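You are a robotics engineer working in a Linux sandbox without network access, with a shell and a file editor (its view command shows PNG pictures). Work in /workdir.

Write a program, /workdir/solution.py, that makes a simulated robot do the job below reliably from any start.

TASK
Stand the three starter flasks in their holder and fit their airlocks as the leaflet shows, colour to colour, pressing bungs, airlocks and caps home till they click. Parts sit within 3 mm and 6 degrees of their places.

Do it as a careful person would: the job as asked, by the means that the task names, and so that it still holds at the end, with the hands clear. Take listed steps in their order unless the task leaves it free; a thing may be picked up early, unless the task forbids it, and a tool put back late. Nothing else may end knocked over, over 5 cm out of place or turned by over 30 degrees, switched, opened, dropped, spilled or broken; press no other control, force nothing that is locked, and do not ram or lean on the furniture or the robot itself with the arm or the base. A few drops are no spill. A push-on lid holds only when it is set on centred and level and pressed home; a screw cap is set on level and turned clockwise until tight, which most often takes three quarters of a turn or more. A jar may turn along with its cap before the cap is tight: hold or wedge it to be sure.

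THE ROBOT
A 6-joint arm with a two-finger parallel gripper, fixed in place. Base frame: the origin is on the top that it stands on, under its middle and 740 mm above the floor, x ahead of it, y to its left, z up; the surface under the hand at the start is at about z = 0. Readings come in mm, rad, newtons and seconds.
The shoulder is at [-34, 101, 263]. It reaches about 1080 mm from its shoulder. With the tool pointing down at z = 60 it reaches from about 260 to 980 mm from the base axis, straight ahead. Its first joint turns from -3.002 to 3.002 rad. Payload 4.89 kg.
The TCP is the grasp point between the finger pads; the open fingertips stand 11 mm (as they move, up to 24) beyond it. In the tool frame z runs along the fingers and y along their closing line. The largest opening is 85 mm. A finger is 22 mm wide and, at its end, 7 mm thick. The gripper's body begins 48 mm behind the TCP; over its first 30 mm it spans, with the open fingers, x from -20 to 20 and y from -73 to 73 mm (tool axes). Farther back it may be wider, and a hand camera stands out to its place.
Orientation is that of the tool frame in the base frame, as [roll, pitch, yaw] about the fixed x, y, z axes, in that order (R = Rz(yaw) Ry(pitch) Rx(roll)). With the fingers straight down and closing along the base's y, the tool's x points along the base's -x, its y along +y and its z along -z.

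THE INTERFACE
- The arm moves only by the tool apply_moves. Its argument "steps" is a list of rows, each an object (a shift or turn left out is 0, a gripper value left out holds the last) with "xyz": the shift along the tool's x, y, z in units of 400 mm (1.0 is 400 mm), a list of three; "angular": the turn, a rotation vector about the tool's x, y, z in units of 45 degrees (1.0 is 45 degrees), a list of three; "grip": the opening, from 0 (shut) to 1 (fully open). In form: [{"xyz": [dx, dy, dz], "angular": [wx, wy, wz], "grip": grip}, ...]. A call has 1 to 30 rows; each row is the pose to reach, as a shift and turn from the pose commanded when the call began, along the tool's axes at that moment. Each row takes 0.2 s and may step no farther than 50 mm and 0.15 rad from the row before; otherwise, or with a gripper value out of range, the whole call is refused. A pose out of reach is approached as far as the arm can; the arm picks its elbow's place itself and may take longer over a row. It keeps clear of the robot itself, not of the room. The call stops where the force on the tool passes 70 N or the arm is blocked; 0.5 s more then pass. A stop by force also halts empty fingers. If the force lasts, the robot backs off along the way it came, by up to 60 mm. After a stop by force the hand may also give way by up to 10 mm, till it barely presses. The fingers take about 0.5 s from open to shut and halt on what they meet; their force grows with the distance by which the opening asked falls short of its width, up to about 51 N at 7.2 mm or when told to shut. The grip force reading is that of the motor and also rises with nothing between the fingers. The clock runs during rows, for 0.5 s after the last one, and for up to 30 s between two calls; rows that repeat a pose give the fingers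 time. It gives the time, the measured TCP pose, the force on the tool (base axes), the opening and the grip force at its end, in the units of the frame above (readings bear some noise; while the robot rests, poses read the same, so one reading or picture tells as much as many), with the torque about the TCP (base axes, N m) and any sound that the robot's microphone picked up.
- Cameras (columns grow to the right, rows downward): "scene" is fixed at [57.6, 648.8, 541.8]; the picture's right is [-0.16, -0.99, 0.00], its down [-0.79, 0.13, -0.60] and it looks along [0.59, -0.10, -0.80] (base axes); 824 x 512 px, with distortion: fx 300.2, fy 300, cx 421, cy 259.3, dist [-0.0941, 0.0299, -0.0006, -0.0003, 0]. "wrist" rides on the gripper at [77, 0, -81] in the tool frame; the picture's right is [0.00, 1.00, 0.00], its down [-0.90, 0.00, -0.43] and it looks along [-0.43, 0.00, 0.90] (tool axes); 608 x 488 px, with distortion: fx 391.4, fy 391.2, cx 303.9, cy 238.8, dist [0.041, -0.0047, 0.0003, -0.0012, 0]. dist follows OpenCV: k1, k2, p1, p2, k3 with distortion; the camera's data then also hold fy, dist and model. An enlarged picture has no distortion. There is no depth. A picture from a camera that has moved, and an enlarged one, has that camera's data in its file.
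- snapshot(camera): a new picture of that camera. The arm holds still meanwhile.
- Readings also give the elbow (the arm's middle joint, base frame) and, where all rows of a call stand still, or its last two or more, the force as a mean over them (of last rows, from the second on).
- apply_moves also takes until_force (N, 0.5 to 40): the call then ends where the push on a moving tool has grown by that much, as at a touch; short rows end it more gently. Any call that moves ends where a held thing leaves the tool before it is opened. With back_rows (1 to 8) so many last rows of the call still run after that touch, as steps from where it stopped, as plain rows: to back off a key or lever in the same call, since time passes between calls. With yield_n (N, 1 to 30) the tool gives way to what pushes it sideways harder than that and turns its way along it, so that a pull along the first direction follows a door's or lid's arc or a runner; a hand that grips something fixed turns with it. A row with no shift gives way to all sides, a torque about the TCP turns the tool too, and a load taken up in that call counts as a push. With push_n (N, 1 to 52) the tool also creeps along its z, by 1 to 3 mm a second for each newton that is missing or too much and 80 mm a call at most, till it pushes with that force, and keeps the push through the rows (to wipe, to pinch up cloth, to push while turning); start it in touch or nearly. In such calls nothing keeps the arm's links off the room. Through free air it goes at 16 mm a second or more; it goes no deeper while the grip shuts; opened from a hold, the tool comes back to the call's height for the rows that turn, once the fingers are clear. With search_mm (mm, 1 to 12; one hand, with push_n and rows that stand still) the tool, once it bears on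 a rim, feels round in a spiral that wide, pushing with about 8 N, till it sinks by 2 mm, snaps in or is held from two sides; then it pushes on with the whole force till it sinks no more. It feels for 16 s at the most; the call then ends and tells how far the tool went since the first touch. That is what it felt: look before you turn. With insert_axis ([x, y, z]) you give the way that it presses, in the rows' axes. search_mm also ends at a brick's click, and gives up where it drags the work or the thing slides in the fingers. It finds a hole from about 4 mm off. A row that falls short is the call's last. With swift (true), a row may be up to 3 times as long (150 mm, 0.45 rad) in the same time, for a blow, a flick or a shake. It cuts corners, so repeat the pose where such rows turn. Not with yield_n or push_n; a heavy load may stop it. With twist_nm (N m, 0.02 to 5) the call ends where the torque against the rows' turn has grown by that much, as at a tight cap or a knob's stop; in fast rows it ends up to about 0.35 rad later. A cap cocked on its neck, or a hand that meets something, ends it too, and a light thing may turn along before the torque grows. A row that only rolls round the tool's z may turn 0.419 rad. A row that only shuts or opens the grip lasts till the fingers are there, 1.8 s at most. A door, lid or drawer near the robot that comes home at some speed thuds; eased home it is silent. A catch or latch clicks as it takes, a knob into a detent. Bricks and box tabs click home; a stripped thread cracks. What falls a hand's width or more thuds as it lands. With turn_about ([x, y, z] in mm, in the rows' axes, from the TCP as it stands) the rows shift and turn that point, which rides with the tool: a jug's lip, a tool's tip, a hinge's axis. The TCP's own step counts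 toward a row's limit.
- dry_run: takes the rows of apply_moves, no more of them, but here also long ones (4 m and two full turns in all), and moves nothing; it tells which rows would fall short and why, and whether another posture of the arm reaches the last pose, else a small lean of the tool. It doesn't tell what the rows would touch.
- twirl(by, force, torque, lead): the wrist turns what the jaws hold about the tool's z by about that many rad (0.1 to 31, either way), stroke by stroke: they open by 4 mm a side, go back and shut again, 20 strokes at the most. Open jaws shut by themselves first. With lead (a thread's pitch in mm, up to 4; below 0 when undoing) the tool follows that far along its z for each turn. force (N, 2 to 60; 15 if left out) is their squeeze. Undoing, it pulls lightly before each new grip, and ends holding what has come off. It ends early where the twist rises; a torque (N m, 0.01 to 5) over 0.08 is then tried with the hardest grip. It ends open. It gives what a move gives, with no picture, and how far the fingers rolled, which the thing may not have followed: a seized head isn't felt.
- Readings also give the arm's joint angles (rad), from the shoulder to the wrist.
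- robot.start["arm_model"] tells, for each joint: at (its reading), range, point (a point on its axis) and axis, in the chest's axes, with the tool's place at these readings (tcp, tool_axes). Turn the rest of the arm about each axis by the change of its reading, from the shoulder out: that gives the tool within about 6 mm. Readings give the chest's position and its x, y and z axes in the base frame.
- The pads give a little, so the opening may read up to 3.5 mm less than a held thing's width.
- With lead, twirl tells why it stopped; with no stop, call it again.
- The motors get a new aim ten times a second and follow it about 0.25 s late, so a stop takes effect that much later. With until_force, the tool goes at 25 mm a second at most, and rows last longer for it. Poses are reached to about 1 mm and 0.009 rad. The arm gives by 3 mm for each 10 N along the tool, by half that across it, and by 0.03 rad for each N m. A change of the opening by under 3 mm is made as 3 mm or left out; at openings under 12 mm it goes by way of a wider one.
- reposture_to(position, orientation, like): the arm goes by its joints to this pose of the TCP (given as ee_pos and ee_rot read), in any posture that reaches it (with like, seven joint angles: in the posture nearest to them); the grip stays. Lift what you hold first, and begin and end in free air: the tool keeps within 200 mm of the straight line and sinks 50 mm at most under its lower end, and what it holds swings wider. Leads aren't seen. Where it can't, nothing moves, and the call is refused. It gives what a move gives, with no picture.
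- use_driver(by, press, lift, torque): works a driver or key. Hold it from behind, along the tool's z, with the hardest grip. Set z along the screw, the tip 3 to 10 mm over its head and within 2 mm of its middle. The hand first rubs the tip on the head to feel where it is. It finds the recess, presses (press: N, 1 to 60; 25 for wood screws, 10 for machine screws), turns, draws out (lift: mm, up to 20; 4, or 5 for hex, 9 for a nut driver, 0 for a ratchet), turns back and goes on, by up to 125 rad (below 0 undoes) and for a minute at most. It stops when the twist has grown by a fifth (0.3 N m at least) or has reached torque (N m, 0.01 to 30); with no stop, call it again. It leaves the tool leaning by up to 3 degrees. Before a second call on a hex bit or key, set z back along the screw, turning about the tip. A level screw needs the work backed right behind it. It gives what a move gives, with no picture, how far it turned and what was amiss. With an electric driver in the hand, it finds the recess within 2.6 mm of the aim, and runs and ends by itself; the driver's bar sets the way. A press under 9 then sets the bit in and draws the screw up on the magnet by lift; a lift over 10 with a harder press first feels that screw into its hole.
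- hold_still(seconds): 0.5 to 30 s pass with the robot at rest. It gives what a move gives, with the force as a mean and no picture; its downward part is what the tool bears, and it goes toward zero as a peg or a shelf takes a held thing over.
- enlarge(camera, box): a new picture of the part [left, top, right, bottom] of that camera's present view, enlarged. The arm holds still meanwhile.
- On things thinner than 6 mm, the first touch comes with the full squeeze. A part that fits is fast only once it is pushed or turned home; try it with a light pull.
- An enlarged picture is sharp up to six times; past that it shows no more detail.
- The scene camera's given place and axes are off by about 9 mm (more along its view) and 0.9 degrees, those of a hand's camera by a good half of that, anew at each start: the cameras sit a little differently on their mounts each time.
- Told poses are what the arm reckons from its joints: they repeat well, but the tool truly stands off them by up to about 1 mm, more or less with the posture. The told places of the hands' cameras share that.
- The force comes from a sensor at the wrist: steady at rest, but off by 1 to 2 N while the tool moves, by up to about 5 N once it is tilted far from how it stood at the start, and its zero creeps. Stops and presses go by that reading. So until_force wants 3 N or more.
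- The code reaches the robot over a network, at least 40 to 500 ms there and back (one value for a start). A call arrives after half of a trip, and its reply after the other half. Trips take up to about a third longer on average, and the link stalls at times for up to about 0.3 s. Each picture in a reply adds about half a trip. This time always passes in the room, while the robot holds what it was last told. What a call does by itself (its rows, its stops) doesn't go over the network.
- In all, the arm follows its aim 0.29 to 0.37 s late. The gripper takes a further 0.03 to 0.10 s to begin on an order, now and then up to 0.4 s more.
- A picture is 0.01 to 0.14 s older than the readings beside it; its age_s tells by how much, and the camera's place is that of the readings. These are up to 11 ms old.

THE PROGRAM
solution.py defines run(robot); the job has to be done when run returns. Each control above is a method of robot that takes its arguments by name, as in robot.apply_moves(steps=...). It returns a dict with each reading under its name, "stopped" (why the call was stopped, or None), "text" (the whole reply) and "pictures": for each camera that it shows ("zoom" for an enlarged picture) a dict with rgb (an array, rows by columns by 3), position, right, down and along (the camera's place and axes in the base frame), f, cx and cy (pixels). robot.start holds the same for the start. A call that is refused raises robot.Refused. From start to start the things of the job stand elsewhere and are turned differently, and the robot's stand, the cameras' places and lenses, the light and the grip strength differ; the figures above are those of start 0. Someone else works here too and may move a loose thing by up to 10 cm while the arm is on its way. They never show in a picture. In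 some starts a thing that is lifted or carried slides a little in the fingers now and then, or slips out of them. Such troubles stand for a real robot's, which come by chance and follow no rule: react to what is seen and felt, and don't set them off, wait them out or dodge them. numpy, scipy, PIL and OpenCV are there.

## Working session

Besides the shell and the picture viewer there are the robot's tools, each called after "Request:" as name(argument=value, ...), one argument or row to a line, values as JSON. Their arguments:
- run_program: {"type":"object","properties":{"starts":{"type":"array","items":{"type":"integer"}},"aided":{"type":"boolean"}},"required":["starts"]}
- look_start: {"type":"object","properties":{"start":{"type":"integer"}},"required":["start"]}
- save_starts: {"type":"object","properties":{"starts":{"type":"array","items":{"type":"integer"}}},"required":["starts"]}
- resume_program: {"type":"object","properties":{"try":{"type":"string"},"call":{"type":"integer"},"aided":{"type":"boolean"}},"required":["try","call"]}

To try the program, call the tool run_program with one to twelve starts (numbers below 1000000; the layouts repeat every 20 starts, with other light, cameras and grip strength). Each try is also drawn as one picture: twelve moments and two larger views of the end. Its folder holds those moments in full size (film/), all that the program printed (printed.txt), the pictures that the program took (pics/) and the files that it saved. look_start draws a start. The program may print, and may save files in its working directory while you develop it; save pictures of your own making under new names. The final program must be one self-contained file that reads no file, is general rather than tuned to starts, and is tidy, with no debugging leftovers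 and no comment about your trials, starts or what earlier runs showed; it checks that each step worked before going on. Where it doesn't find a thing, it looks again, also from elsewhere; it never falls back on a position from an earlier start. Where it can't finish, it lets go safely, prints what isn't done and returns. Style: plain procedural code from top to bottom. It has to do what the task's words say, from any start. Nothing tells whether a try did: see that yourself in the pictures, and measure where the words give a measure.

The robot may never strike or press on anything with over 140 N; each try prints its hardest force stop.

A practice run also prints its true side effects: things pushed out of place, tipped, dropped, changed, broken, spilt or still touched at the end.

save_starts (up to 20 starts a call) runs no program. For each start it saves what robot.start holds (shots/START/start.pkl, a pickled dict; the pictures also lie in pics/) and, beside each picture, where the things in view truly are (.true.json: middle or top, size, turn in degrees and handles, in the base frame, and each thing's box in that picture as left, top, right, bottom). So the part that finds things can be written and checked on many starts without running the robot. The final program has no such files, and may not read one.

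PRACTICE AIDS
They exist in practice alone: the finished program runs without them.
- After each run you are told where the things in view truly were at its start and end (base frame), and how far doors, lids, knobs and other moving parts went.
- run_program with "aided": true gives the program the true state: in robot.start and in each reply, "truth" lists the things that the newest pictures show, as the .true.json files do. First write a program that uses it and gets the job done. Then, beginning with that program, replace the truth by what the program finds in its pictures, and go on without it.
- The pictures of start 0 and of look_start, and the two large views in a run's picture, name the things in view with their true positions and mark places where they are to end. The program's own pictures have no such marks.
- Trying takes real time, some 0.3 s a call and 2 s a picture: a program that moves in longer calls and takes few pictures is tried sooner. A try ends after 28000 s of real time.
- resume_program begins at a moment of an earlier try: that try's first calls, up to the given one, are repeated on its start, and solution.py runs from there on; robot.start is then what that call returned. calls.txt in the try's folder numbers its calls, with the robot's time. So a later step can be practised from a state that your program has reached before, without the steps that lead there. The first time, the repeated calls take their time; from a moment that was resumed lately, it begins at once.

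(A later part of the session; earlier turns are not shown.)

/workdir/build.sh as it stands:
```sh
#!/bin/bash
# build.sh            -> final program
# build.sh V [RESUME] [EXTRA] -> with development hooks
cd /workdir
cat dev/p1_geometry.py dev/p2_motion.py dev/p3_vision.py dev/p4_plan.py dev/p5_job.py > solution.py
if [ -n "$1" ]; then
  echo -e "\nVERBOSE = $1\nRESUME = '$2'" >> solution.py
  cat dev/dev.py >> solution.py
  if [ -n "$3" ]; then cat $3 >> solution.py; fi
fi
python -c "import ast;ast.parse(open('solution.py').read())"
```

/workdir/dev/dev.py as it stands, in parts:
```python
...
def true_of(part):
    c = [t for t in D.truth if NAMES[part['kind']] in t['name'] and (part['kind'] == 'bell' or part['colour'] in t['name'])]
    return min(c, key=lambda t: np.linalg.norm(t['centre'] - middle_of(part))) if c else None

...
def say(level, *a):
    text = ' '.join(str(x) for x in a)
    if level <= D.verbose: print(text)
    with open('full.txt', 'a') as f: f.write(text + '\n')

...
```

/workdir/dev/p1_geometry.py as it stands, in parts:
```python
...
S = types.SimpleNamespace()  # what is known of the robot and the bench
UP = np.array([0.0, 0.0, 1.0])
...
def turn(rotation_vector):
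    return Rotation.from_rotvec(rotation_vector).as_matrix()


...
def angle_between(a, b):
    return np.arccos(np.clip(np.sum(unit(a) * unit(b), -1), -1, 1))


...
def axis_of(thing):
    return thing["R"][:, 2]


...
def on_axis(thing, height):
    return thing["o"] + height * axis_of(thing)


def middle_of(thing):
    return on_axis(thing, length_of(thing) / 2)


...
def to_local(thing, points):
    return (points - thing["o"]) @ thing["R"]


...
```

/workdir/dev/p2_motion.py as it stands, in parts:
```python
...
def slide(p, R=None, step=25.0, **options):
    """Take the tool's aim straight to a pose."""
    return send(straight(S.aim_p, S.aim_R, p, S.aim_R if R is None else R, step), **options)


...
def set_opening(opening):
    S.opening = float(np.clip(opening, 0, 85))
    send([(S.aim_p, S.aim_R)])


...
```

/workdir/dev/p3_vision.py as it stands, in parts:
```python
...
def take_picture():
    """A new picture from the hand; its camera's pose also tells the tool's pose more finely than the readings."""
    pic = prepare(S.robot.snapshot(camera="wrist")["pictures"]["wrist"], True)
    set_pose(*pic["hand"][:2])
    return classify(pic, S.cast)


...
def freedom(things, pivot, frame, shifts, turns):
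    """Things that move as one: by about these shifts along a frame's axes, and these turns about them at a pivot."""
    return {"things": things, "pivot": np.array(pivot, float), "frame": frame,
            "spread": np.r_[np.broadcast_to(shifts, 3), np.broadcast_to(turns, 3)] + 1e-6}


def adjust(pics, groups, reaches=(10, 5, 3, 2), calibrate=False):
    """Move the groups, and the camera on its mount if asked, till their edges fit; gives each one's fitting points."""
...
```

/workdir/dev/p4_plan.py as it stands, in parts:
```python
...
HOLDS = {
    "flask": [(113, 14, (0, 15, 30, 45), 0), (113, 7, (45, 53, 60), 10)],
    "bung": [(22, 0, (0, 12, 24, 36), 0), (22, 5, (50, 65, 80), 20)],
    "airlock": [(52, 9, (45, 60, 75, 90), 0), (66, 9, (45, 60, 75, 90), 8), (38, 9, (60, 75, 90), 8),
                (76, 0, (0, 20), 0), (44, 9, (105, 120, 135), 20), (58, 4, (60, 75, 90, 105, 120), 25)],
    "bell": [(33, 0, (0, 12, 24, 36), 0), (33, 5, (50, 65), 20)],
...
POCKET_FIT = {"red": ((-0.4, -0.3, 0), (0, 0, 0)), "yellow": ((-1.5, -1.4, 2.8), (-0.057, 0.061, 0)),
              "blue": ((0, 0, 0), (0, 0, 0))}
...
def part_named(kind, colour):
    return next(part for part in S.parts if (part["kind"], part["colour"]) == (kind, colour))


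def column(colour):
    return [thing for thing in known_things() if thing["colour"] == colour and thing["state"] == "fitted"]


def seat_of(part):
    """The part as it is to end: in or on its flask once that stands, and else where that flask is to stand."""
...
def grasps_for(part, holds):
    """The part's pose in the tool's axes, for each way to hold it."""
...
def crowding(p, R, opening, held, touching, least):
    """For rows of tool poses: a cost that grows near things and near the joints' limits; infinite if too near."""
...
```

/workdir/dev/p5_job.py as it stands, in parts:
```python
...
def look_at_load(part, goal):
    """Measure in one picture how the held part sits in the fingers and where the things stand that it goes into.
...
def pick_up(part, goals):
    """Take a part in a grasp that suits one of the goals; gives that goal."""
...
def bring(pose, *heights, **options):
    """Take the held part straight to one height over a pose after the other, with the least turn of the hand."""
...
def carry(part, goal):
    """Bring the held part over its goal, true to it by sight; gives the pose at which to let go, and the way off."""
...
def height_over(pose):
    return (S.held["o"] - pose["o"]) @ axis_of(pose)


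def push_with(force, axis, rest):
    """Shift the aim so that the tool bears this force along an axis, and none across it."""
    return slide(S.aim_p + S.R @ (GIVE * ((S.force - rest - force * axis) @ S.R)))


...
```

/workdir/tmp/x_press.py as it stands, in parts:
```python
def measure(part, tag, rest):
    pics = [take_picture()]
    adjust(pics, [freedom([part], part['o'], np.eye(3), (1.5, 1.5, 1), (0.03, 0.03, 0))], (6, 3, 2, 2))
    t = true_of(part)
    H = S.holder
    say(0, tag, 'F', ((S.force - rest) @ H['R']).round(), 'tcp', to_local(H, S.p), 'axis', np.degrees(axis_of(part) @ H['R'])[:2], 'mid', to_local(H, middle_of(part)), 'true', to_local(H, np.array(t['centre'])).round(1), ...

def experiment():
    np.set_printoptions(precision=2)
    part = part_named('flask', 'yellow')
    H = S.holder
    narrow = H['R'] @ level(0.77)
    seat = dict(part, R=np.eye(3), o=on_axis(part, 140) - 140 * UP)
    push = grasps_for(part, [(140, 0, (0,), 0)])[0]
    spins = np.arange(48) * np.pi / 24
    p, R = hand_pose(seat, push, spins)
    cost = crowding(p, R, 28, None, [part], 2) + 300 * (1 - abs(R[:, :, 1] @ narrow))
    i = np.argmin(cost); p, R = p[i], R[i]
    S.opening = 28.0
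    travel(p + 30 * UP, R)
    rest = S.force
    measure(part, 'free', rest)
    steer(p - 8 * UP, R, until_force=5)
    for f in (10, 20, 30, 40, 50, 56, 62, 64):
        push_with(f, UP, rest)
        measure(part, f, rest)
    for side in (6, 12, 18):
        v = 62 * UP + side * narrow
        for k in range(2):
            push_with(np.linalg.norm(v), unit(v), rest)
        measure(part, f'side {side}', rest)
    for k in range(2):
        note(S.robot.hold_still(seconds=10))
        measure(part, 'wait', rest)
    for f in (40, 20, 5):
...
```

Request:
resume_program(
  try="051_start48",
  call=62,
  aided=true,
)

```text
start 48: the program ran to its end; ended at 169 s after 40 calls; force stops 0; side effects: st flask yellow is still touched; picture: runs/053_start48/film.png
truly, at the start (base frame, mm): red taped flask middle [379.0, 250.0, 70.0], turned 128.0 degrees; white airlock bell middle [457.0, 625.0, 21.0], turned -138.0 degrees; yellow taped flask middle [366.0, 503.0, 70.0], turned -70.0 degrees; white airlock bell middle [252.0, 796.0, 21.0], turned -71.0 degrees; blue taped flask middle [161.0, 291.0, 70.0], turned 110.0 degrees; white airlock bell middle [155.0, 526.0, 21.0], turned -86.0 degrees; red bung middle [138.0, 661.0, 16.0], turned 129.0 degrees; red banded airlock middle [-11.0, 883.0, 17.0], turned 166.0 degrees; red dust cap middle [60.0, 650.0, 6.0], turned 88.0 degrees; yellow bung middle [467.0, 899.0, 16.0], turned 46.0 degrees; yellow banded airlock middle [160.0, 779.0, 17.0], turned 161.0 degrees; yellow dust cap middle [411.0, 824.0, 6.0], turned -69.0 degrees; blue bung middle [82.0, 495.0, 16.0], turned -35.0 degrees; blue banded airlock middle [420.0, 728.0, 17.0], turned -93.0 degrees; blue dust cap middle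 [374.0, 642.0, 6.0], turned 82.0 degrees; long dip tube middle [305.0, -108.0, 128.0], turned 90.0 degrees
truly, at the end (base frame, mm): white airlock bell middle [457.0, 625.0, 21.0], turned -138.0 degrees; yellow taped flask middle [244.0, 536.0, 98.0], turned -60.0 degrees; white airlock bell middle [252.0, 796.0, 21.0], turned -71.0 degrees; blue taped flask middle [241.0, 648.0, 76.0], turned 32.0 degrees; white airlock bell middle [155.0, 526.0, 21.0], turned -86.0 degrees; red bung middle [138.0, 661.0, 16.0], turned 129.0 degrees; red banded airlock middle [-11.0, 883.0, 17.0], turned 166.0 degrees; red dust cap middle [60.0, 650.0, 6.0], turned 88.0 degrees; yellow bung middle [467.0, 899.0, 16.0], turned 46.0 degrees; yellow banded airlock middle [160.0, 779.0, 17.0], turned 161.0 degrees; yellow dust cap middle [411.0, 824.0, 6.0], turned -69.0 degrees; blue bung middle [82.0, 495.0, 16.0], turned -35.0 degrees; blue banded airlock middle [420.0, 728.0, 17.0], turned -93.0 degrees; blue dust cap middle [374.0, 642.0, 6.0], turned 82.0 degrees; airlock leaflet middle [-82.0, 572.0, 133.0], turned 89.0 degrees; airlock stand middle [76.0, 845.0, 18.0], turned 90.0 degrees
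free F [0. 0. 0.] tcp [  6.18   8.09 201.14] axis [3.37 3.02] mid [ 2.79  3.47 79.17] true [ 2.5  3.5 78. ] 5 [5.0, 152.0] -53.0  
10 F [-2. -0.  9.] tcp [  7.01   6.66 172.59] axis [3.57 2.85] mid [ 2.97  3.23 79.37] true [ 3.5  3.5 78. ] 5 [5.0, 152.0] -53.0  
20 F [-2. -1. 16.] tcp [  7.2    6.14 172.54] axis [3.66 2.76] mid [ 3.14  3.04 79.65] true [ 3.5  2.5 78. ] 4 [5.0, 152.0] -53.0  
30 F [-6. -4. 29.] tcp [  6.66   3.73 171.6 ] axis [3.93 2.36] mid [ 3.58  2.49 79.58] true [ 3.5  2.5 78. ] 4 [5.0, 152.0] -53.0  
40 F [-8. -6. 37.] tcp [  5.18   2.36 171.06] axis [4.08 2.26] mid [ 3.73  2.6  79.33] true [ 3.5  2.5 78. ] 4 [5.0, 152.0] -53.0  
50 F [-11.  -7.  49.] tcp [  4.29   0.51 170.58] axis [4.31 2.09] mid [ 3.93  2.18 79.07] true [ 3.5  1.5 78. ] 4 [5.0, 152.0] -53.0  
56 F [-1. -1.  3.] tcp [  1.05   3.16 152.61] axis [3.23 2.65] mid [ 3.9   2.35 78.59] true [ 6.5  7.5 81. ] 10 [3.0, 158.0] -54.0  stopped in row 1: the held thi
62 F [-2.  2. 16.] tcp [  1.95   3.07 134.52] axis [2.9  3.97] mid [ 4.54  3.74 78.15] true [ 7.5  8.5 81. ] 11 [3.0, 159.0] -57.0  
64 F [-10.   1.  55.] tcp [  2.68   1.56 131.51] axis [6.77 5.44] mid [ 8.21  7.04 78.25] true [ 7.5  7.5 81. ] 11 [3.0, 159.0] -58.0  
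side 6 F [-2. -0. 59.] tcp [ -0.3   -0.04 131.25] axis [7.79 5.66] mid [ 6.19  6.38 79.16] true [ 5.5  6.5 81. ] 10 [3.0, 158.0] -58.0  
side 12 F [-3. -1. 60.] tcp [ -3.9   -3.97 130.26] axis [6.35 4.77] mid [ 3.91  4.52 79.56] true [ 3.5  4.5 80. ] 7 [4.0, 155.0] -58.0  
side 18 F [10.  9. 60.] tcp [ -6.4   -5.97 129.93] axis [5.01 4.2 ] mid [ 2.6   3.52 79.58] true [ 2.5  3.5 79. ] 6 [4.0, 154.0] -57.0  
wait F [ 9.  9. 60.] tcp [ -6.43  -6.03 129.94] axis [5.05 4.11] mid [ 2.7   3.46 79.31] true [ 2.5  3.5 79. ] 6 [4.0, 154.0] -57.0  
wait F [ 9.  9. 60.] tcp [ -6.46  -6.07 129.95] axis [4.99 4.1 ] mid [ 2.75  3.43 79.19] true [ 2.5  3.5 79. ] 6 [4.0, 154.0] -57.0  
40 F [ 7.  4. 44.] tcp [ -6.71  -5.89 130.1 ] axis [4.86 4.14] mid [ 2.68  3.69 79.34] true [ 2.5  3.5 79. ] 6 [4.0, 154.0] -57.0  
20 F [ 8. -0. 22.] tcp [ -7.55  -5.38 130.4 ] axis [4.58 4.47] mid [ 2.36  4.04 79.18] true [ 2.5  3.5 79. ] 6 [4.0, 154.0] -58.0  
5 F [ 4. -3.  8.] tcp [ -7.72  -5.35 130.68] axis [4.49 4.49] mid [ 2.32  4.03 79.3 ] true [ 2.5  3.5 79. ] 6 [4.0, 154.0] -58.0  
free F [-1.  0. -3.] tcp [ -8.49  -5.13 148.59] axis [3.78 3.83] mid [ 1.37  2.61 79.46] true [-4.5 -2.5 98. ] 14 [17.0, 178.0] -60.0
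```

```bash
cd /workdir; grep '^==' runs/051_start48/full.txt | head -10; python - <<'E'
s=open('/workdir/tmp/x_press.py').read()
s=s.replace("adjust(pics, [freedom([part], part['o']","adjust(pics, [freedom(column('yellow'), part['o']")
s=s.replace("""    seat = dict(part, R=np.eye(3), o=on_axis(part, 140) - 140 * UP)
    push = grasps_for(part, [(140, 0, (0,), 0)])[0]""","""    bung = part_named('bung', 'yellow')
    seat = dict(bung, R=np.eye(3), o=on_axis(bung, 32) - 32 * UP - 8 * narrow)
    push = grasps_for(bung, [(32, 0, (0,), 0)])[0]""")
s=s.replace("crowding(p, R, 28, None, [part], 2) + 300 * (1 - abs(R[:, :, 1] @ narrow))","crowding(p + 3 * UP, R, 0, None, [part, bung], 2) + 300 * (1 - abs(R[:, :, 1] @ narrow))")
s=s.replace("S.opening = 28.0","S.opening = 0.0")
s=s.replace("for side in (6, 12, 18):","for side in (5, 10, 14):")
open('/workdir/tmp/x_press2.py','w').write(s)
E
```

```text
== fit blue flask blue call 20 t 27.5 cpu 28
== fit yellow flask yellow call 41 t 87.0 cpu 30
== fit red flask red call 62 t 119.9 cpu 32
== fit blue bung blue call 83 t 153.9 cpu 33
== fit yellow bung yellow call 103 t 180.5 cpu 34
== fit yellow bung yellow call 114 t 199.4 cpu 35
== fit red bung red call 133 t 225.5 cpu 35
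== fit blue airlock blue call 151 t 249.7 cpu 37
== fit yellow airlock yellow call 170 t 279.3 cpu 39
== fit red airlock red call 192 t 317.5 cpu 41
```

```bash
cd /workdir; ./build.sh 0 /workdir/runs/051_start48/log/c0133.pkl tmp/x_press2.py
```

```text
(no output)
```

Request:
resume_program(
  try="051_start48",
  call=133,
  aided=true,
)

```text
start 48: the program ran to its end; ended at 273 s after 40 calls; force stops 0; side effects: none; picture: runs/054_start48/film.png
truly, at the start (base frame, mm): red taped flask middle [379.0, 250.0, 70.0], turned 128.0 degrees; white airlock bell middle [457.0, 625.0, 21.0], turned -138.0 degrees; yellow taped flask middle [366.0, 503.0, 70.0], turned -70.0 degrees; white airlock bell middle [252.0, 796.0, 21.0], turned -71.0 degrees; blue taped flask middle [161.0, 291.0, 70.0], turned 110.0 degrees; white airlock bell middle [155.0, 526.0, 21.0], turned -86.0 degrees; red bung middle [138.0, 661.0, 16.0], turned 129.0 degrees; red banded airlock middle [-11.0, 883.0, 17.0], turned 166.0 degrees; red dust cap middle [60.0, 650.0, 6.0], turned 88.0 degrees; yellow bung middle [467.0, 899.0, 16.0], turned 46.0 degrees; yellow banded airlock middle [160.0, 779.0, 17.0], turned 161.0 degrees; yellow dust cap middle [411.0, 824.0, 6.0], turned -69.0 degrees; blue bung middle [82.0, 495.0, 16.0], turned -35.0 degrees; blue banded airlock middle [420.0, 728.0, 17.0], turned -93.0 degrees; blue dust cap middle [374.0, 642.0, 6.0], turned 82.0 degrees; long dip tube middle [305.0, -108.0, 128.0], turned 90.0 degrees
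truly, at the end (base frame, mm): red taped flask middle [243.0, 431.0, 76.0], turned 167.0 degrees; white airlock bell middle [457.0, 625.0, 21.0], turned -138.0 degrees; yellow taped flask middle [240.0, 544.0, 78.0], turned -54.0 degrees; white airlock bell middle [252.0, 796.0, 21.0], turned -71.0 degrees; blue taped flask middle [241.0, 648.0, 76.0], turned 32.0 degrees; white airlock bell middle [155.0, 526.0, 21.0], turned -86.0 degrees; red bung middle [138.0, 661.0, 16.0], turned 129.0 degrees; red banded airlock middle [-11.0, 883.0, 17.0], turned 166.0 degrees; red dust cap middle [60.0, 650.0, 6.0], turned 88.0 degrees; yellow bung middle [236.0, 547.0, 144.0], turned 96.0 degrees; yellow banded airlock middle [160.0, 779.0, 17.0], turned 161.0 degrees; yellow dust cap middle [411.0, 824.0, 6.0], turned -69.0 degrees; blue bung middle [241.0, 648.0, 142.0], turned -47.0 degrees; blue banded airlock middle [420.0, 728.0, 17.0], turned -93.0 degrees; airlock leaflet middle [-82.0, 572.0, 133.0], turned 89.0 degrees; airlock stand middle [76.0, 845.0, 18.0], turned 90.0 degrees
free F [0. 0. 0.] tcp [  2.58   1.39 212.28] axis [3.22 2.88] mid [ 3.51  2.61 79.14] true [ 3.5  2.5 78. ] 4 [5.0, 152.0] -53.0  
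10 F [-1.  0.  8.] tcp [  3.13   0.06 184.87] axis [3.2  2.74] mid [ 3.72  2.56 78.79] true [ 3.5  2.5 78. ] 4 [5.0, 151.0] -53.0  
20 F [-1.  0. 19.] tcp [  2.99   0.11 184.84] axis [3.24 2.73] mid [ 3.69  2.55 78.6 ] true [ 3.5  2.5 78. ] 4 [5.0, 151.0] -53.0  
30 F [-3.  3. 28.] tcp [  3.22  -0.06 184.81] axis [3.32 2.65] mid [ 3.83  2.52 78.56] true [ 3.5  2.5 78. ] 4 [5.0, 152.0] -54.0  
40 F [-5.  2. 40.] tcp [  3.4   -0.27 184.76] axis [3.42 2.56] mid [ 3.83  2.38 78.53] true [ 3.5  2.5 78. ] 4 [5.0, 152.0] -54.0  
50 F [-1.  2. 48.] tcp [  3.5   -0.49 184.82] axis [3.45 2.52] mid [ 4.05  2.17 78.55] true [ 3.5  2.5 78. ] 4 [5.0, 152.0] -54.0  
56 F [-2.  2. 55.] tcp [  3.4   -0.51 184.73] axis [3.39 2.52] mid [ 3.98  2.17 78.58] true [ 3.5  2.5 78. ] 4 [5.0, 152.0] -54.0  
62 F [-3.  1. 62.] tcp [  3.42  -0.12 184.52] axis [3.42 2.55] mid [ 3.93  2.45 78.35] true [ 3.5  2.5 78. ] 4 [5.0, 152.0] -54.0  
64 F [-4.  1. 64.] tcp [  3.38  -0.16 184.52] axis [3.41 2.57] mid [ 3.91  2.37 78.36] true [ 3.5  2.5 78. ] 4 [5.0, 152.0] -54.0  
side 5 F [ 2.  4. 61.] tcp [  2.03   1.   184.69] axis [3.03 3.02] mid [ 3.36  2.92 78.47] true [ 3.5  2.5 78. ] 4 [5.0, 152.0] -54.0  
side 10 F [ 4.  7. 62.] tcp [  1.92   0.84 184.7 ] axis [2.95 3.07] mid [ 3.37  2.77 78.54] true [ 3.5  2.5 78. ] 4 [5.0, 152.0] -54.0  
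side 14 F [10. 11. 61.] tcp [  1.77   1.01 184.74] axis [3.01 3.08] mid [ 3.41  2.98 78.43] true [ 3.5  2.5 78. ] 4 [5.0, 152.0] -54.0  
wait F [ 9. 11. 62.] tcp [  1.61   1.24 184.74] axis [2.93 3.2 ] mid [ 3.37  3.05 78.41] true [ 3.5  2.5 78. ] 4 [5.0, 152.0] -54.0  
wait F [ 9. 12. 62.] tcp [  1.61   1.24 184.74] axis [2.88 3.19] mid [ 3.39  3.08 78.5 ] true [ 3.5  2.5 78. ] 4 [5.0, 152.0] -54.0  
40 F [ 7.  3. 41.] tcp [  0.92   1.9  184.66] axis [2.6  3.45] mid [ 2.93  3.25 78.51] true [ 2.5  3.5 78. ] 4 [5.0, 152.0] -54.0  
20 F [ 5. -0. 21.] tcp [  0.13   3.04 184.81] axis [2.33 3.82] mid [ 2.54  3.77 78.58] true [ 2.5  3.5 78. ] 5 [4.0, 153.0] -54.0  
5 F [ 3. -0.  8.] tcp [ -0.14   3.49 185.15] axis [2.12 4.06] mid [ 2.51  3.9  78.82] true [ 2.5  3.5 79. ] 5 [4.0, 153.0] -54.0  
free F [-0.  0. -0.] tcp [ -1.38   3.82 204.29] axis [2.92 3.16] mid [ 3.27  2.97 78.86] true [ 3.5  2.5 78. ] 4 [5.0, 152.0] -54.0
```

```bash
cd /workdir; cat > tmp/x_scan.py <<'E'

def experiment():
    np.set_printoptions(precision=2)
    part = part_named('flask', 'yellow')
    H = S.holder
    HOLDS['flask'] = [(113, 14, (0,), 0)]
    pick_up(part, [seat_of(part)])
    out = []
    for sign in (1, -1):
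        POCKET_FIT['yellow'] = ((-0.8 * sign, -0.7 * sign, 2.7), (-0.052 * sign, 0.054 * sign, 0))
        seat, place = carry(part, seat_of(part))
        bring(seat, 21)
        rest = S.force
        for k in range(17):
            bring(seat, 20, -6, until_force=5)
            push_with(10, axis_of(seat), rest); push_with(18, axis_of(seat), rest)
            h1 = height_over(seat)
            push_with(1, axis_of(seat), rest)
            set_opening(45)
            pics = [take_picture()]
            S.held = None
            adjust(pics, [freedom([part], on_axis(part, 70), np.eye(3), (1.5, 1.5, 0.5), (0.02, 0.02, 0))], (6, 3, 2, 2))
            t = true_of(part)
            a = np.degrees(axis_of(part) @ H['R'])[:2]
            say(0, sign, k, 'yaw %.1f' % ((t['yaw'] - 90) % 22.5), 'h %.2f' % h1, 'axis', a, '%.2f' % np.hypot(*a), 'mid', to_local(H, middle_of(part)), 'true', to_local(H, np.array(t['centre'])).round(1), t['tilt'], t['foot_top_z'])
            part['o'][2] = 6 + 36 * angle_between(axis_of(part), UP)
            set_opening(0)
            S.held = part
            S.grasp.update(o=(part["o"] - S.p) @ S.R, R=S.R.T @ part["R"])
            slide(S.aim_p + 21 * axis_of(seat))
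            T = turn(np.radians(1.5 * sign) * axis_of(part))
            slide(part['o'] + T @ (S.aim_p - part['o']), T @ S.aim_R)
            look_at_load(part, seat)
            bring(seat, 21)
E
./build.sh 0 /workdir/runs/051_start48/log/c0041.pkl tmp/x_scan.py
```

```text
(no output)
```

Request:
resume_program(
  try="051_start48",
  call=41,
  aided=true,
)

```text
start 48: the program ran to its end; ended at 476 s after 386 calls; force stops 0; side effects: none; picture: runs/055_start48/film.png
truly, at the start (base frame, mm): red taped flask middle [379.0, 250.0, 70.0], turned 128.0 degrees; white airlock bell middle [457.0, 625.0, 21.0], turned -138.0 degrees; yellow taped flask middle [366.0, 503.0, 70.0], turned -70.0 degrees; white airlock bell middle [252.0, 796.0, 21.0], turned -71.0 degrees; blue taped flask middle [161.0, 291.0, 70.0], turned 110.0 degrees; white airlock bell middle [155.0, 526.0, 21.0], turned -86.0 degrees; red bung middle [138.0, 661.0, 16.0], turned 129.0 degrees; red banded airlock middle [-11.0, 883.0, 17.0], turned 166.0 degrees; red dust cap middle [60.0, 650.0, 6.0], turned 88.0 degrees; yellow bung middle [467.0, 899.0, 16.0], turned 46.0 degrees; yellow banded airlock middle [160.0, 779.0, 17.0], turned 161.0 degrees; yellow dust cap middle [411.0, 824.0, 6.0], turned -69.0 degrees; blue bung middle [82.0, 495.0, 16.0], turned -35.0 degrees; blue banded airlock middle [420.0, 728.0, 17.0], turned -93.0 degrees; blue dust cap middle [374.0, 642.0, 6.0], turned 82.0 degrees; long dip tube middle [305.0, -108.0, 128.0], turned 90.0 degrees
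truly, at the end (base frame, mm): red taped flask middle [379.0, 250.0, 70.0], turned 128.0 degrees; white airlock bell middle [457.0, 625.0, 21.0], turned -138.0 degrees; yellow taped flask middle [247.0, 545.0, 80.0], turned -55.0 degrees; white airlock bell middle [252.0, 796.0, 21.0], turned -71.0 degrees; blue taped flask middle [241.0, 648.0, 76.0], turned 32.0 degrees; white airlock bell middle [155.0, 526.0, 21.0], turned -86.0 degrees; red banded airlock middle [-11.0, 883.0, 17.0], turned 166.0 degrees; yellow bung middle [467.0, 899.0, 16.0], turned 46.0 degrees; yellow banded airlock middle [160.0, 779.0, 17.0], turned 161.0 degrees; yellow dust cap middle [411.0, 824.0, 6.0], turned -69.0 degrees; blue banded airlock middle [420.0, 728.0, 17.0], turned -93.0 degrees; blue dust cap middle [374.0, 642.0, 6.0], turned 82.0 degrees; airlock leaflet middle [-82.0, 572.0, 133.0], turned 89.0 degrees; airlock stand middle [76.0, 845.0, 18.0], turned 90.0 degrees
] true [ 2.5  2.5 80. ] 5 [6.0, 153.0]
1 11 yaw 4.0 h 1.47 axis [3.17 3.11] 4.44 mid [ 3.02  2.71 79.85] true [ 2.5  2.5 79. ] 5 [6.0, 153.0]
1 12 yaw 6.0 h 0.91 axis [3.17 3.4 ] 4.65 mid [ 2.88  3.19 78.8 ] true [ 2.5  3.5 79. ] 5 [6.0, 153.0]
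1 13 yaw 7.0 h 0.78 axis [3.18 2.86] 4.27 mid [ 2.85  2.75 78.38] true [ 2.5  2.5 79. ] 5 [5.0, 153.0]
1 14 yaw 9.0 h 0.71 axis [3.45 2.86] 4.49 mid [ 3.21  3.14 78.79] true [ 2.5  2.5 79. ] 5 [5.0, 153.0]
1 15 yaw 10.0 h 0.52 axis [3.17 2.94] 4.32 mid [ 3.32  3.04 78.73] true [ 2.5  2.5 79. ] 5 [5.0, 153.0]
1 16 yaw 11.0 h 0.17 axis [3.12 2.95] 4.30 mid [ 3.37  2.87 78.51] true [ 2.5  3.5 79. ] 5 [5.0, 152.0]
-1 0 yaw 11.0 h 2.23 axis [-3.6  -4.81] 6.01 mid [-3.16 -4.42 80.32] true [-3.5 -4.5 79. ] 6 [5.0, 153.0]
-1 1 yaw 9.0 h 2.75 axis [-3.2  -5.95] 6.76 mid [-2.01 -5.16 80.53] true [-2.5 -5.5 80. ] 7 [4.0, 155.0]
-1 2 yaw 5.0 h 2.09 axis [-6.35 -4.18] 7.61 mid [-5.28 -3.13 79.72] true [-5.5 -2.5 80. ] 8 [3.0, 156.0]
-1 3 yaw 3.0 h 5.60 axis [-1.38 -3.57] 3.83 mid [-1.04 -2.14 83.7 ] true [-1.5 -2.5 82. ] 4 [8.0, 156.0]
-1 4 yaw 1.0 h 3.02 axis [-4.23 -4.54] 6.21 mid [-3.73 -4.28 81.01] true [-3.5 -4.5 80. ] 7 [5.0, 155.0]
-1 5 yaw 20.5 h 3.64 axis [-3.69 -5.14] 6.33 mid [-2.89 -4.61 80.63] true [-3.5 -4.5 79. ] 7 [4.0, 155.0]
-1 6 yaw 18.5 h 3.08 axis [-4.3 -4.3] 6.08 mid [-3.04 -3.8  80.98] true [-3.5 -4.5 79. ] 6 [4.0, 154.0]
-1 7 yaw 1.0 h 2.31 axis [-4.04 -4.41] 5.98 mid [-3.34 -3.68 80.7 ] true [-3.5 -3.5 80. ] 6 [6.0, 154.0]
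-1 8 yaw 18.5 h -12.46 axis [-0.46 -2.01] 2.06 mid [-4.22  0.29 66.87] true [-3.5 -4.5 79. ] 6 [4.0, 154.0]
-1 9 yaw 15.5 h -12.93 axis [-2.68 -2.55] 3.70 mid [-5.8  -0.92 66.09] true [-3.5 -3.5 79. ] 6 [5.0, 154.0]
-1 10 yaw 14.5 h -13.29 axis [-2.4  -3.74] 4.44 mid [-5.04 -1.08 65.56] true [-3.5 -3.5 79. ] 6 [4.0, 154.0]
-1 11 yaw 15.5 h -13.13 axis [-2.57 -2.77] 3.78 mid [-4.58 -1.85 66.27] true [  6.5 -11.5  82. ] 12 [2.0, 161.0]
-1 12 yaw 17.5 h -12.53 axis [-3.18 -3.15] 4.47 mid [-2.45 -0.67 66.46] true [ 12.4 -15.5  83. ] 18 [3.0, 163.0]
-1 13 yaw 17.5 h -9.59 axis [-3.24 -2.67] 4.20 mid [-3.03 -0.79 70.48] true [ 26.4 -20.5  83. ] 31 [-3.0, 169.0]
-1 14 yaw 16.5 h 20.51 axis [-3.2  -3.04] 4.42 mid [-3.51 -2.22 98.34] true [ 17.5 -13.5  83. ] 23 [0.0, 167.0]
-1 15 yaw 15.5 h -1.02 axis [-2.47 -1.96] 3.16 mid [-4.66  2.33 76.98] true [ 17.5 -14.5  83. ] 23 [0.0, 167.0]
-1 16 yaw 13.5 h 9.14 axis [-3.14 -2.43] 3.97 mid [-3.98  0.46 87.29] true [ 19.5 -11.5  84. ] 21 [-2.0, 169.0]
```

```bash
cd /workdir; grep -E '^1 ' runs/055_start48/full.txt; grep -E '^  load' runs/055_start48/full.txt | cut -c1-200 | sed -n '1,30p'
```

```text
1 0 yaw 11.5 h 0.59 axis [2.97 2.9 ] 4.15 mid [ 3.33  2.86 78.07] true [ 2.5  3.5 79. ] 5 [5.0, 152.0]
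1 1 yaw 13.5 h 0.25 axis [2.88 2.81] 4.02 mid [ 3.34  2.92 78.08] true [ 2.5  3.5 78. ] 5 [5.0, 152.0]
1 2 yaw 14.5 h 0.26 axis [2.74 3.  ] 4.06 mid [ 3.3   3.07 77.88] true [ 2.5  3.5 78. ] 5 [5.0, 152.0]
1 3 yaw 15.5 h 0.47 axis [2.73 3.36] 4.33 mid [ 3.31  3.26 78.64] true [ 2.5  3.5 78. ] 5 [5.0, 152.0]
1 4 yaw 17.5 h 0.95 axis [3.19 2.78] 4.24 mid [ 3.51  2.69 78.41] true [ 3.5  2.5 79. ] 5 [5.0, 152.0]
1 5 yaw 18.5 h 0.49 axis [2.85 3.17] 4.26 mid [ 3.35  3.12 78.23] true [ 2.5  3.5 79. ] 5 [5.0, 152.0]
1 6 yaw 19.5 h 0.68 axis [3.12 2.95] 4.29 mid [ 3.26  2.74 78.32] true [ 2.5  2.5 79. ] 5 [5.0, 152.0]
1 7 yaw 21.5 h 1.21 axis [3.02 3.13] 4.35 mid [ 3.18  2.87 78.83] true [ 2.5  2.5 79. ] 5 [6.0, 153.0]
1 8 yaw 0.0 h 1.06 axis [3.14 3.5 ] 4.70 mid [ 3.11  3.2  79.61] true [ 2.5  3.5 80. ] 5 [6.0, 153.0]
1 9 yaw 1.0 h 1.67 axis [2.92 3.16] 4.30 mid [ 2.9   2.7  79.71] true [ 2.5  2.5 80. ] 5 [6.0, 153.0]
1 10 yaw 3.0 h 1.57 axis [3.23 3.37] 4.67 mid [ 3.23  2.83 79.6 ] true [ 2.5  2.5 80. ] 5 [6.0, 153.0]
1 11 yaw 4.0 h 1.47 axis [3.17 3.11] 4.44 mid [ 3.02  2.71 79.85] true [ 2.5  2.5 79. ] 5 [6.0, 153.0]
1 12 yaw 6.0 h 0.91 axis [3.17 3.4 ] 4.65 mid [ 2.88  3.19 78.8 ] true [ 2.5  3.5 79. ] 5 [6.0, 153.0]
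1 13 yaw 7.0 h 0.78 axis [3.18 2.86] 4.27 mid [ 2.85  2.75 78.38] true [ 2.5  2.5 79. ] 5 [5.0, 153.0]
1 14 yaw 9.0 h 0.71 axis [3.45 2.86] 4.49 mid [ 3.21  3.14 78.79] true [ 2.5  2.5 79. ] 5 [5.0, 153.0]
1 15 yaw 10.0 h 0.52 axis [3.17 2.94] 4.32 mid [ 3.32  3.04 78.73] true [ 2.5  2.5 79. ] 5 [5.0, 153.0]
1 16 yaw 11.0 h 0.17 axis [3.12 2.95] 4.30 mid [ 3.37  2.87 78.51] true [ 2.5  3.5 79. ] 5 [5.0, 152.0]
  load 49: shift [ 0.15 -0.03 -1.09] turn [-0.01  0.14  0.  ] [yellow flask est [236.23 546.88 125.4 ] tilt 4.0 err [0.23 0.88 0.4 ] true tilt 4 z [51.0, 198.0]]
  load 60: shift [ 0.47 -0.5  -0.5 ] turn [-0.01 -0.11  0.  ] [yellow flask est [237.83 545.18  99.44] tilt 4.2 err [-0.17  0.18 -0.56] true tilt 5 z [26.0, 174.0]]
  load 71: shift [ 0.14 -0.16 -0.39] turn [-0.11 -0.14  0.  ] [yellow flask est [238.37 544.36  99.01] tilt 4.3 err [0.37 0.36 0.01] true tilt 5 z [25.0, 173.0]]
  load 82: shift [ 0.25 -0.6  -0.45] turn [ 0.07 -0.24  0.  ] [yellow flask est [237.49 544.47  99.62] tilt 4.5 err [-0.51  0.47  0.62] true tilt 5 z [25.0, 174.0]]
  load 93: shift [-0.25  0.34 -0.88] turn [ 0.04  0.01 -0.  ] [yellow flask est [238.55 544.4   98.23] tilt 4.6 err [-0.45  0.4   0.23] true tilt 5 z [24.0, 172.0]]
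  load 104: shift [ 0.01 -0.   -0.61] turn [ 0.04 -0.02  0.  ] [yellow flask est [238.69 544.47 100.29] tilt 4.3 err [-0.31  0.47  0.29] true tilt 5 z [27.0, 173.0]]
  load 115: shift [-0.02  0.07 -0.87] turn [ 0.   -0.03 -0.01] [yellow flask est [238.05 544.3  100.14] tilt 4.0 err [0.05 0.3  0.14] true tilt 4 z [26.0, 173.0]]
  load 126: shift [ 0.35 -0.24 -0.71] turn [-0.05 -0.19  0.  ] [yellow flask est [237.94 544.9   99.61] tilt 4.5 err [-0.06  0.9   0.61] true tilt 5 z [26.0, 173.0]]
  load 137: shift [ 0.    0.07 -1.01] turn [ 0.06 -0.11 -0.  ] [yellow flask est [238.82 544.55 100.23] tilt 4.5 err [-0.18  0.55  0.23] true tilt 5 z [27.0, 174.0]]
  load 148: shift [-0.42  0.22 -1.46] turn [-0.   -0.07  0.  ] [yellow flask est [237.43 543.31  99.81] tilt 5.1 err [-0.57  0.31 -0.19] true tilt 6 z [25.0, 174.0]]
  load 159: shift [-0.32 -0.19 -1.88] turn [0.01 0.01 0.  ] [yellow flask est [238.83 543.69 100.82] tilt 4.4 err [-0.17  0.69  0.82] true tilt 5 z [27.0, 174.0]]
  load 170: shift [ 0.15 -0.08 -1.5 ] turn [0.05 0.   0.01] [yellow flask est [238.07 544.07  99.58] tilt 4.7 err [0.07 0.07 0.58] true tilt 5 z [26.0, 173.0]]
  load 181: shift [-0.05 -0.08 -1.37] turn [0.03 0.02 0.01] [yellow flask est [238.7  543.45  98.69] tilt 4.7 err [-0.3   0.45 -0.31] true tilt 5 z [25.0, 173.0]]
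  load 192: shift [ 0.1  -0.08 -1.16] turn [ 0.   -0.07  0.  ] [yellow flask est [237.72 544.48 100.54] tilt 4.7 err [-0.28  0.48  0.54] true tilt 5 z [27.0, 174.0]]
  load 203: shift [ 0.13  0.13 -0.98] turn [-0.04 -0.08  0.  ] [yellow flask est [238.43 544.93  99.71] tilt 4.3 err [ 0.43  0.93 -0.29] true tilt 5 z [26.0, 173.0]]
  load 214: shift [-0.35  0.2  -0.72] turn [-0.01 -0.04  0.01] [yellow flask est [238.42 544.31  97.71] tilt 4.6 err [0.42 0.31 0.71] true tilt 5 z [23.0, 172.0]]
  load 225: shift [ 0.55 -0.27 -0.44] turn [-0.09 -0.19 -0.  ] [yellow flask est [238.06 543.39  99.44] tilt 4.5 err [ 0.06  0.39 -0.56] true tilt 5 z [25.0, 174.0]]
  load 236: shift [ 0.27 -0.11 -0.52] turn [-0.06 -0.12 -0.  ] [yellow flask est [238.14 543.79  98.13] tilt 4.1 err [0.14 0.79 0.13] true tilt 4 z [24.0, 172.0]]
  load 239: shift [ 0.09 -0.05  0.07] turn [-0.06 -0.12  0.  ] [yellow flask est [248.7  535.09 124.46] tilt 4.1 err [0.7  0.09 0.46] true tilt 4 z [51.0, 198.0]]
  load 250: shift [ 0.04  0.28 -0.71] turn [-0.05  0.09  0.  ] [yellow flask est [247.78 535.65 100.58] tilt 6.0 err [-0.22 -0.35  0.58] true tilt 6 z [26.0, 174.0]]
  load 261: shift [ 0.57 -1.08  0.35] turn [ 0.05 -0.24 -0.01] [yellow flask est [247.17 535.71  99.81] tilt 6.9 err [ 0.17 -0.29 -0.19] true tilt 7 z [25.0, 175.0]]
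  load 272: shift [ 1.76  1.49 -2.58] turn [-0.21 -1.28  0.01] [yellow flask est [246.36 535.45 103.23] tilt 6.8 err [-0.64  0.45  2.23] true tilt 5 z [27.0, 174.0]]
  load 283: shift [-0.82  0.05 -4.18] turn [ 0.13  0.28 -0.01] [yellow flask est [246.78 537.12 102.39] tilt 3.9 err [-0.22  0.12  0.39] true tilt 4 z [28.0, 176.0]]
  load 294: shift [ 0.12  1.07 -1.46] turn [ 0.04  0.08 -0.01] [yellow flask est [247.38 535.84 101.45] tilt 6.0 err [ 0.38 -0.16  0.45] true tilt 6 z [26.0, 176.0]]
  load 305: shift [-0.42  0.05 -0.82] turn [-0.07  0.08  0.01] [yellow flask est [248.19 537.34 101.04] tilt 6.5 err [0.19 0.34 1.04] true tilt 7 z [25.0, 176.0]]
  load 316: shift [-3.5   0.06 -0.14] turn [-0.1   1.94  0.05] [yellow flask est [248.83 535.2  100.41] tilt 7.8 err [-0.17  0.2   0.41] true tilt 8 z [24.0, 176.0]]
  load 327: shift [-2.32 -0.08 15.51] turn [-0.12  2.81  0.02] [yellow flask est [249.87 535.73  85.73] tilt 8.9 err [-1.13  0.73  4.73] true tilt 11 z [3.0, 160.0]]
  load 338: shift [3.93 1.96 7.71] turn [-0.74 -0.47  0.15] [yellow flask est [241.88 538.3   89.24] tilt 1.7 err [-5.12  1.3  10.24] true tilt 6 z [4.0, 154.0]]
  load 349: shift [ 1.66  5.29 10.08] turn [-1.75  0.52  0.36] [yellow flask est [245.57 539.81  88.15] tilt 5.2 err [-3.43  0.81  8.15] true tilt 8 z [3.0, 157.0]]
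  load 360: shift [ 2.28  4.95 10.46] turn [-1.55  0.03  0.36] [yellow flask est [245.75 539.73  88.55] tilt 4.8 err [-3.25  0.73  8.55] true tilt 8 z [2.0, 158.0]]
```

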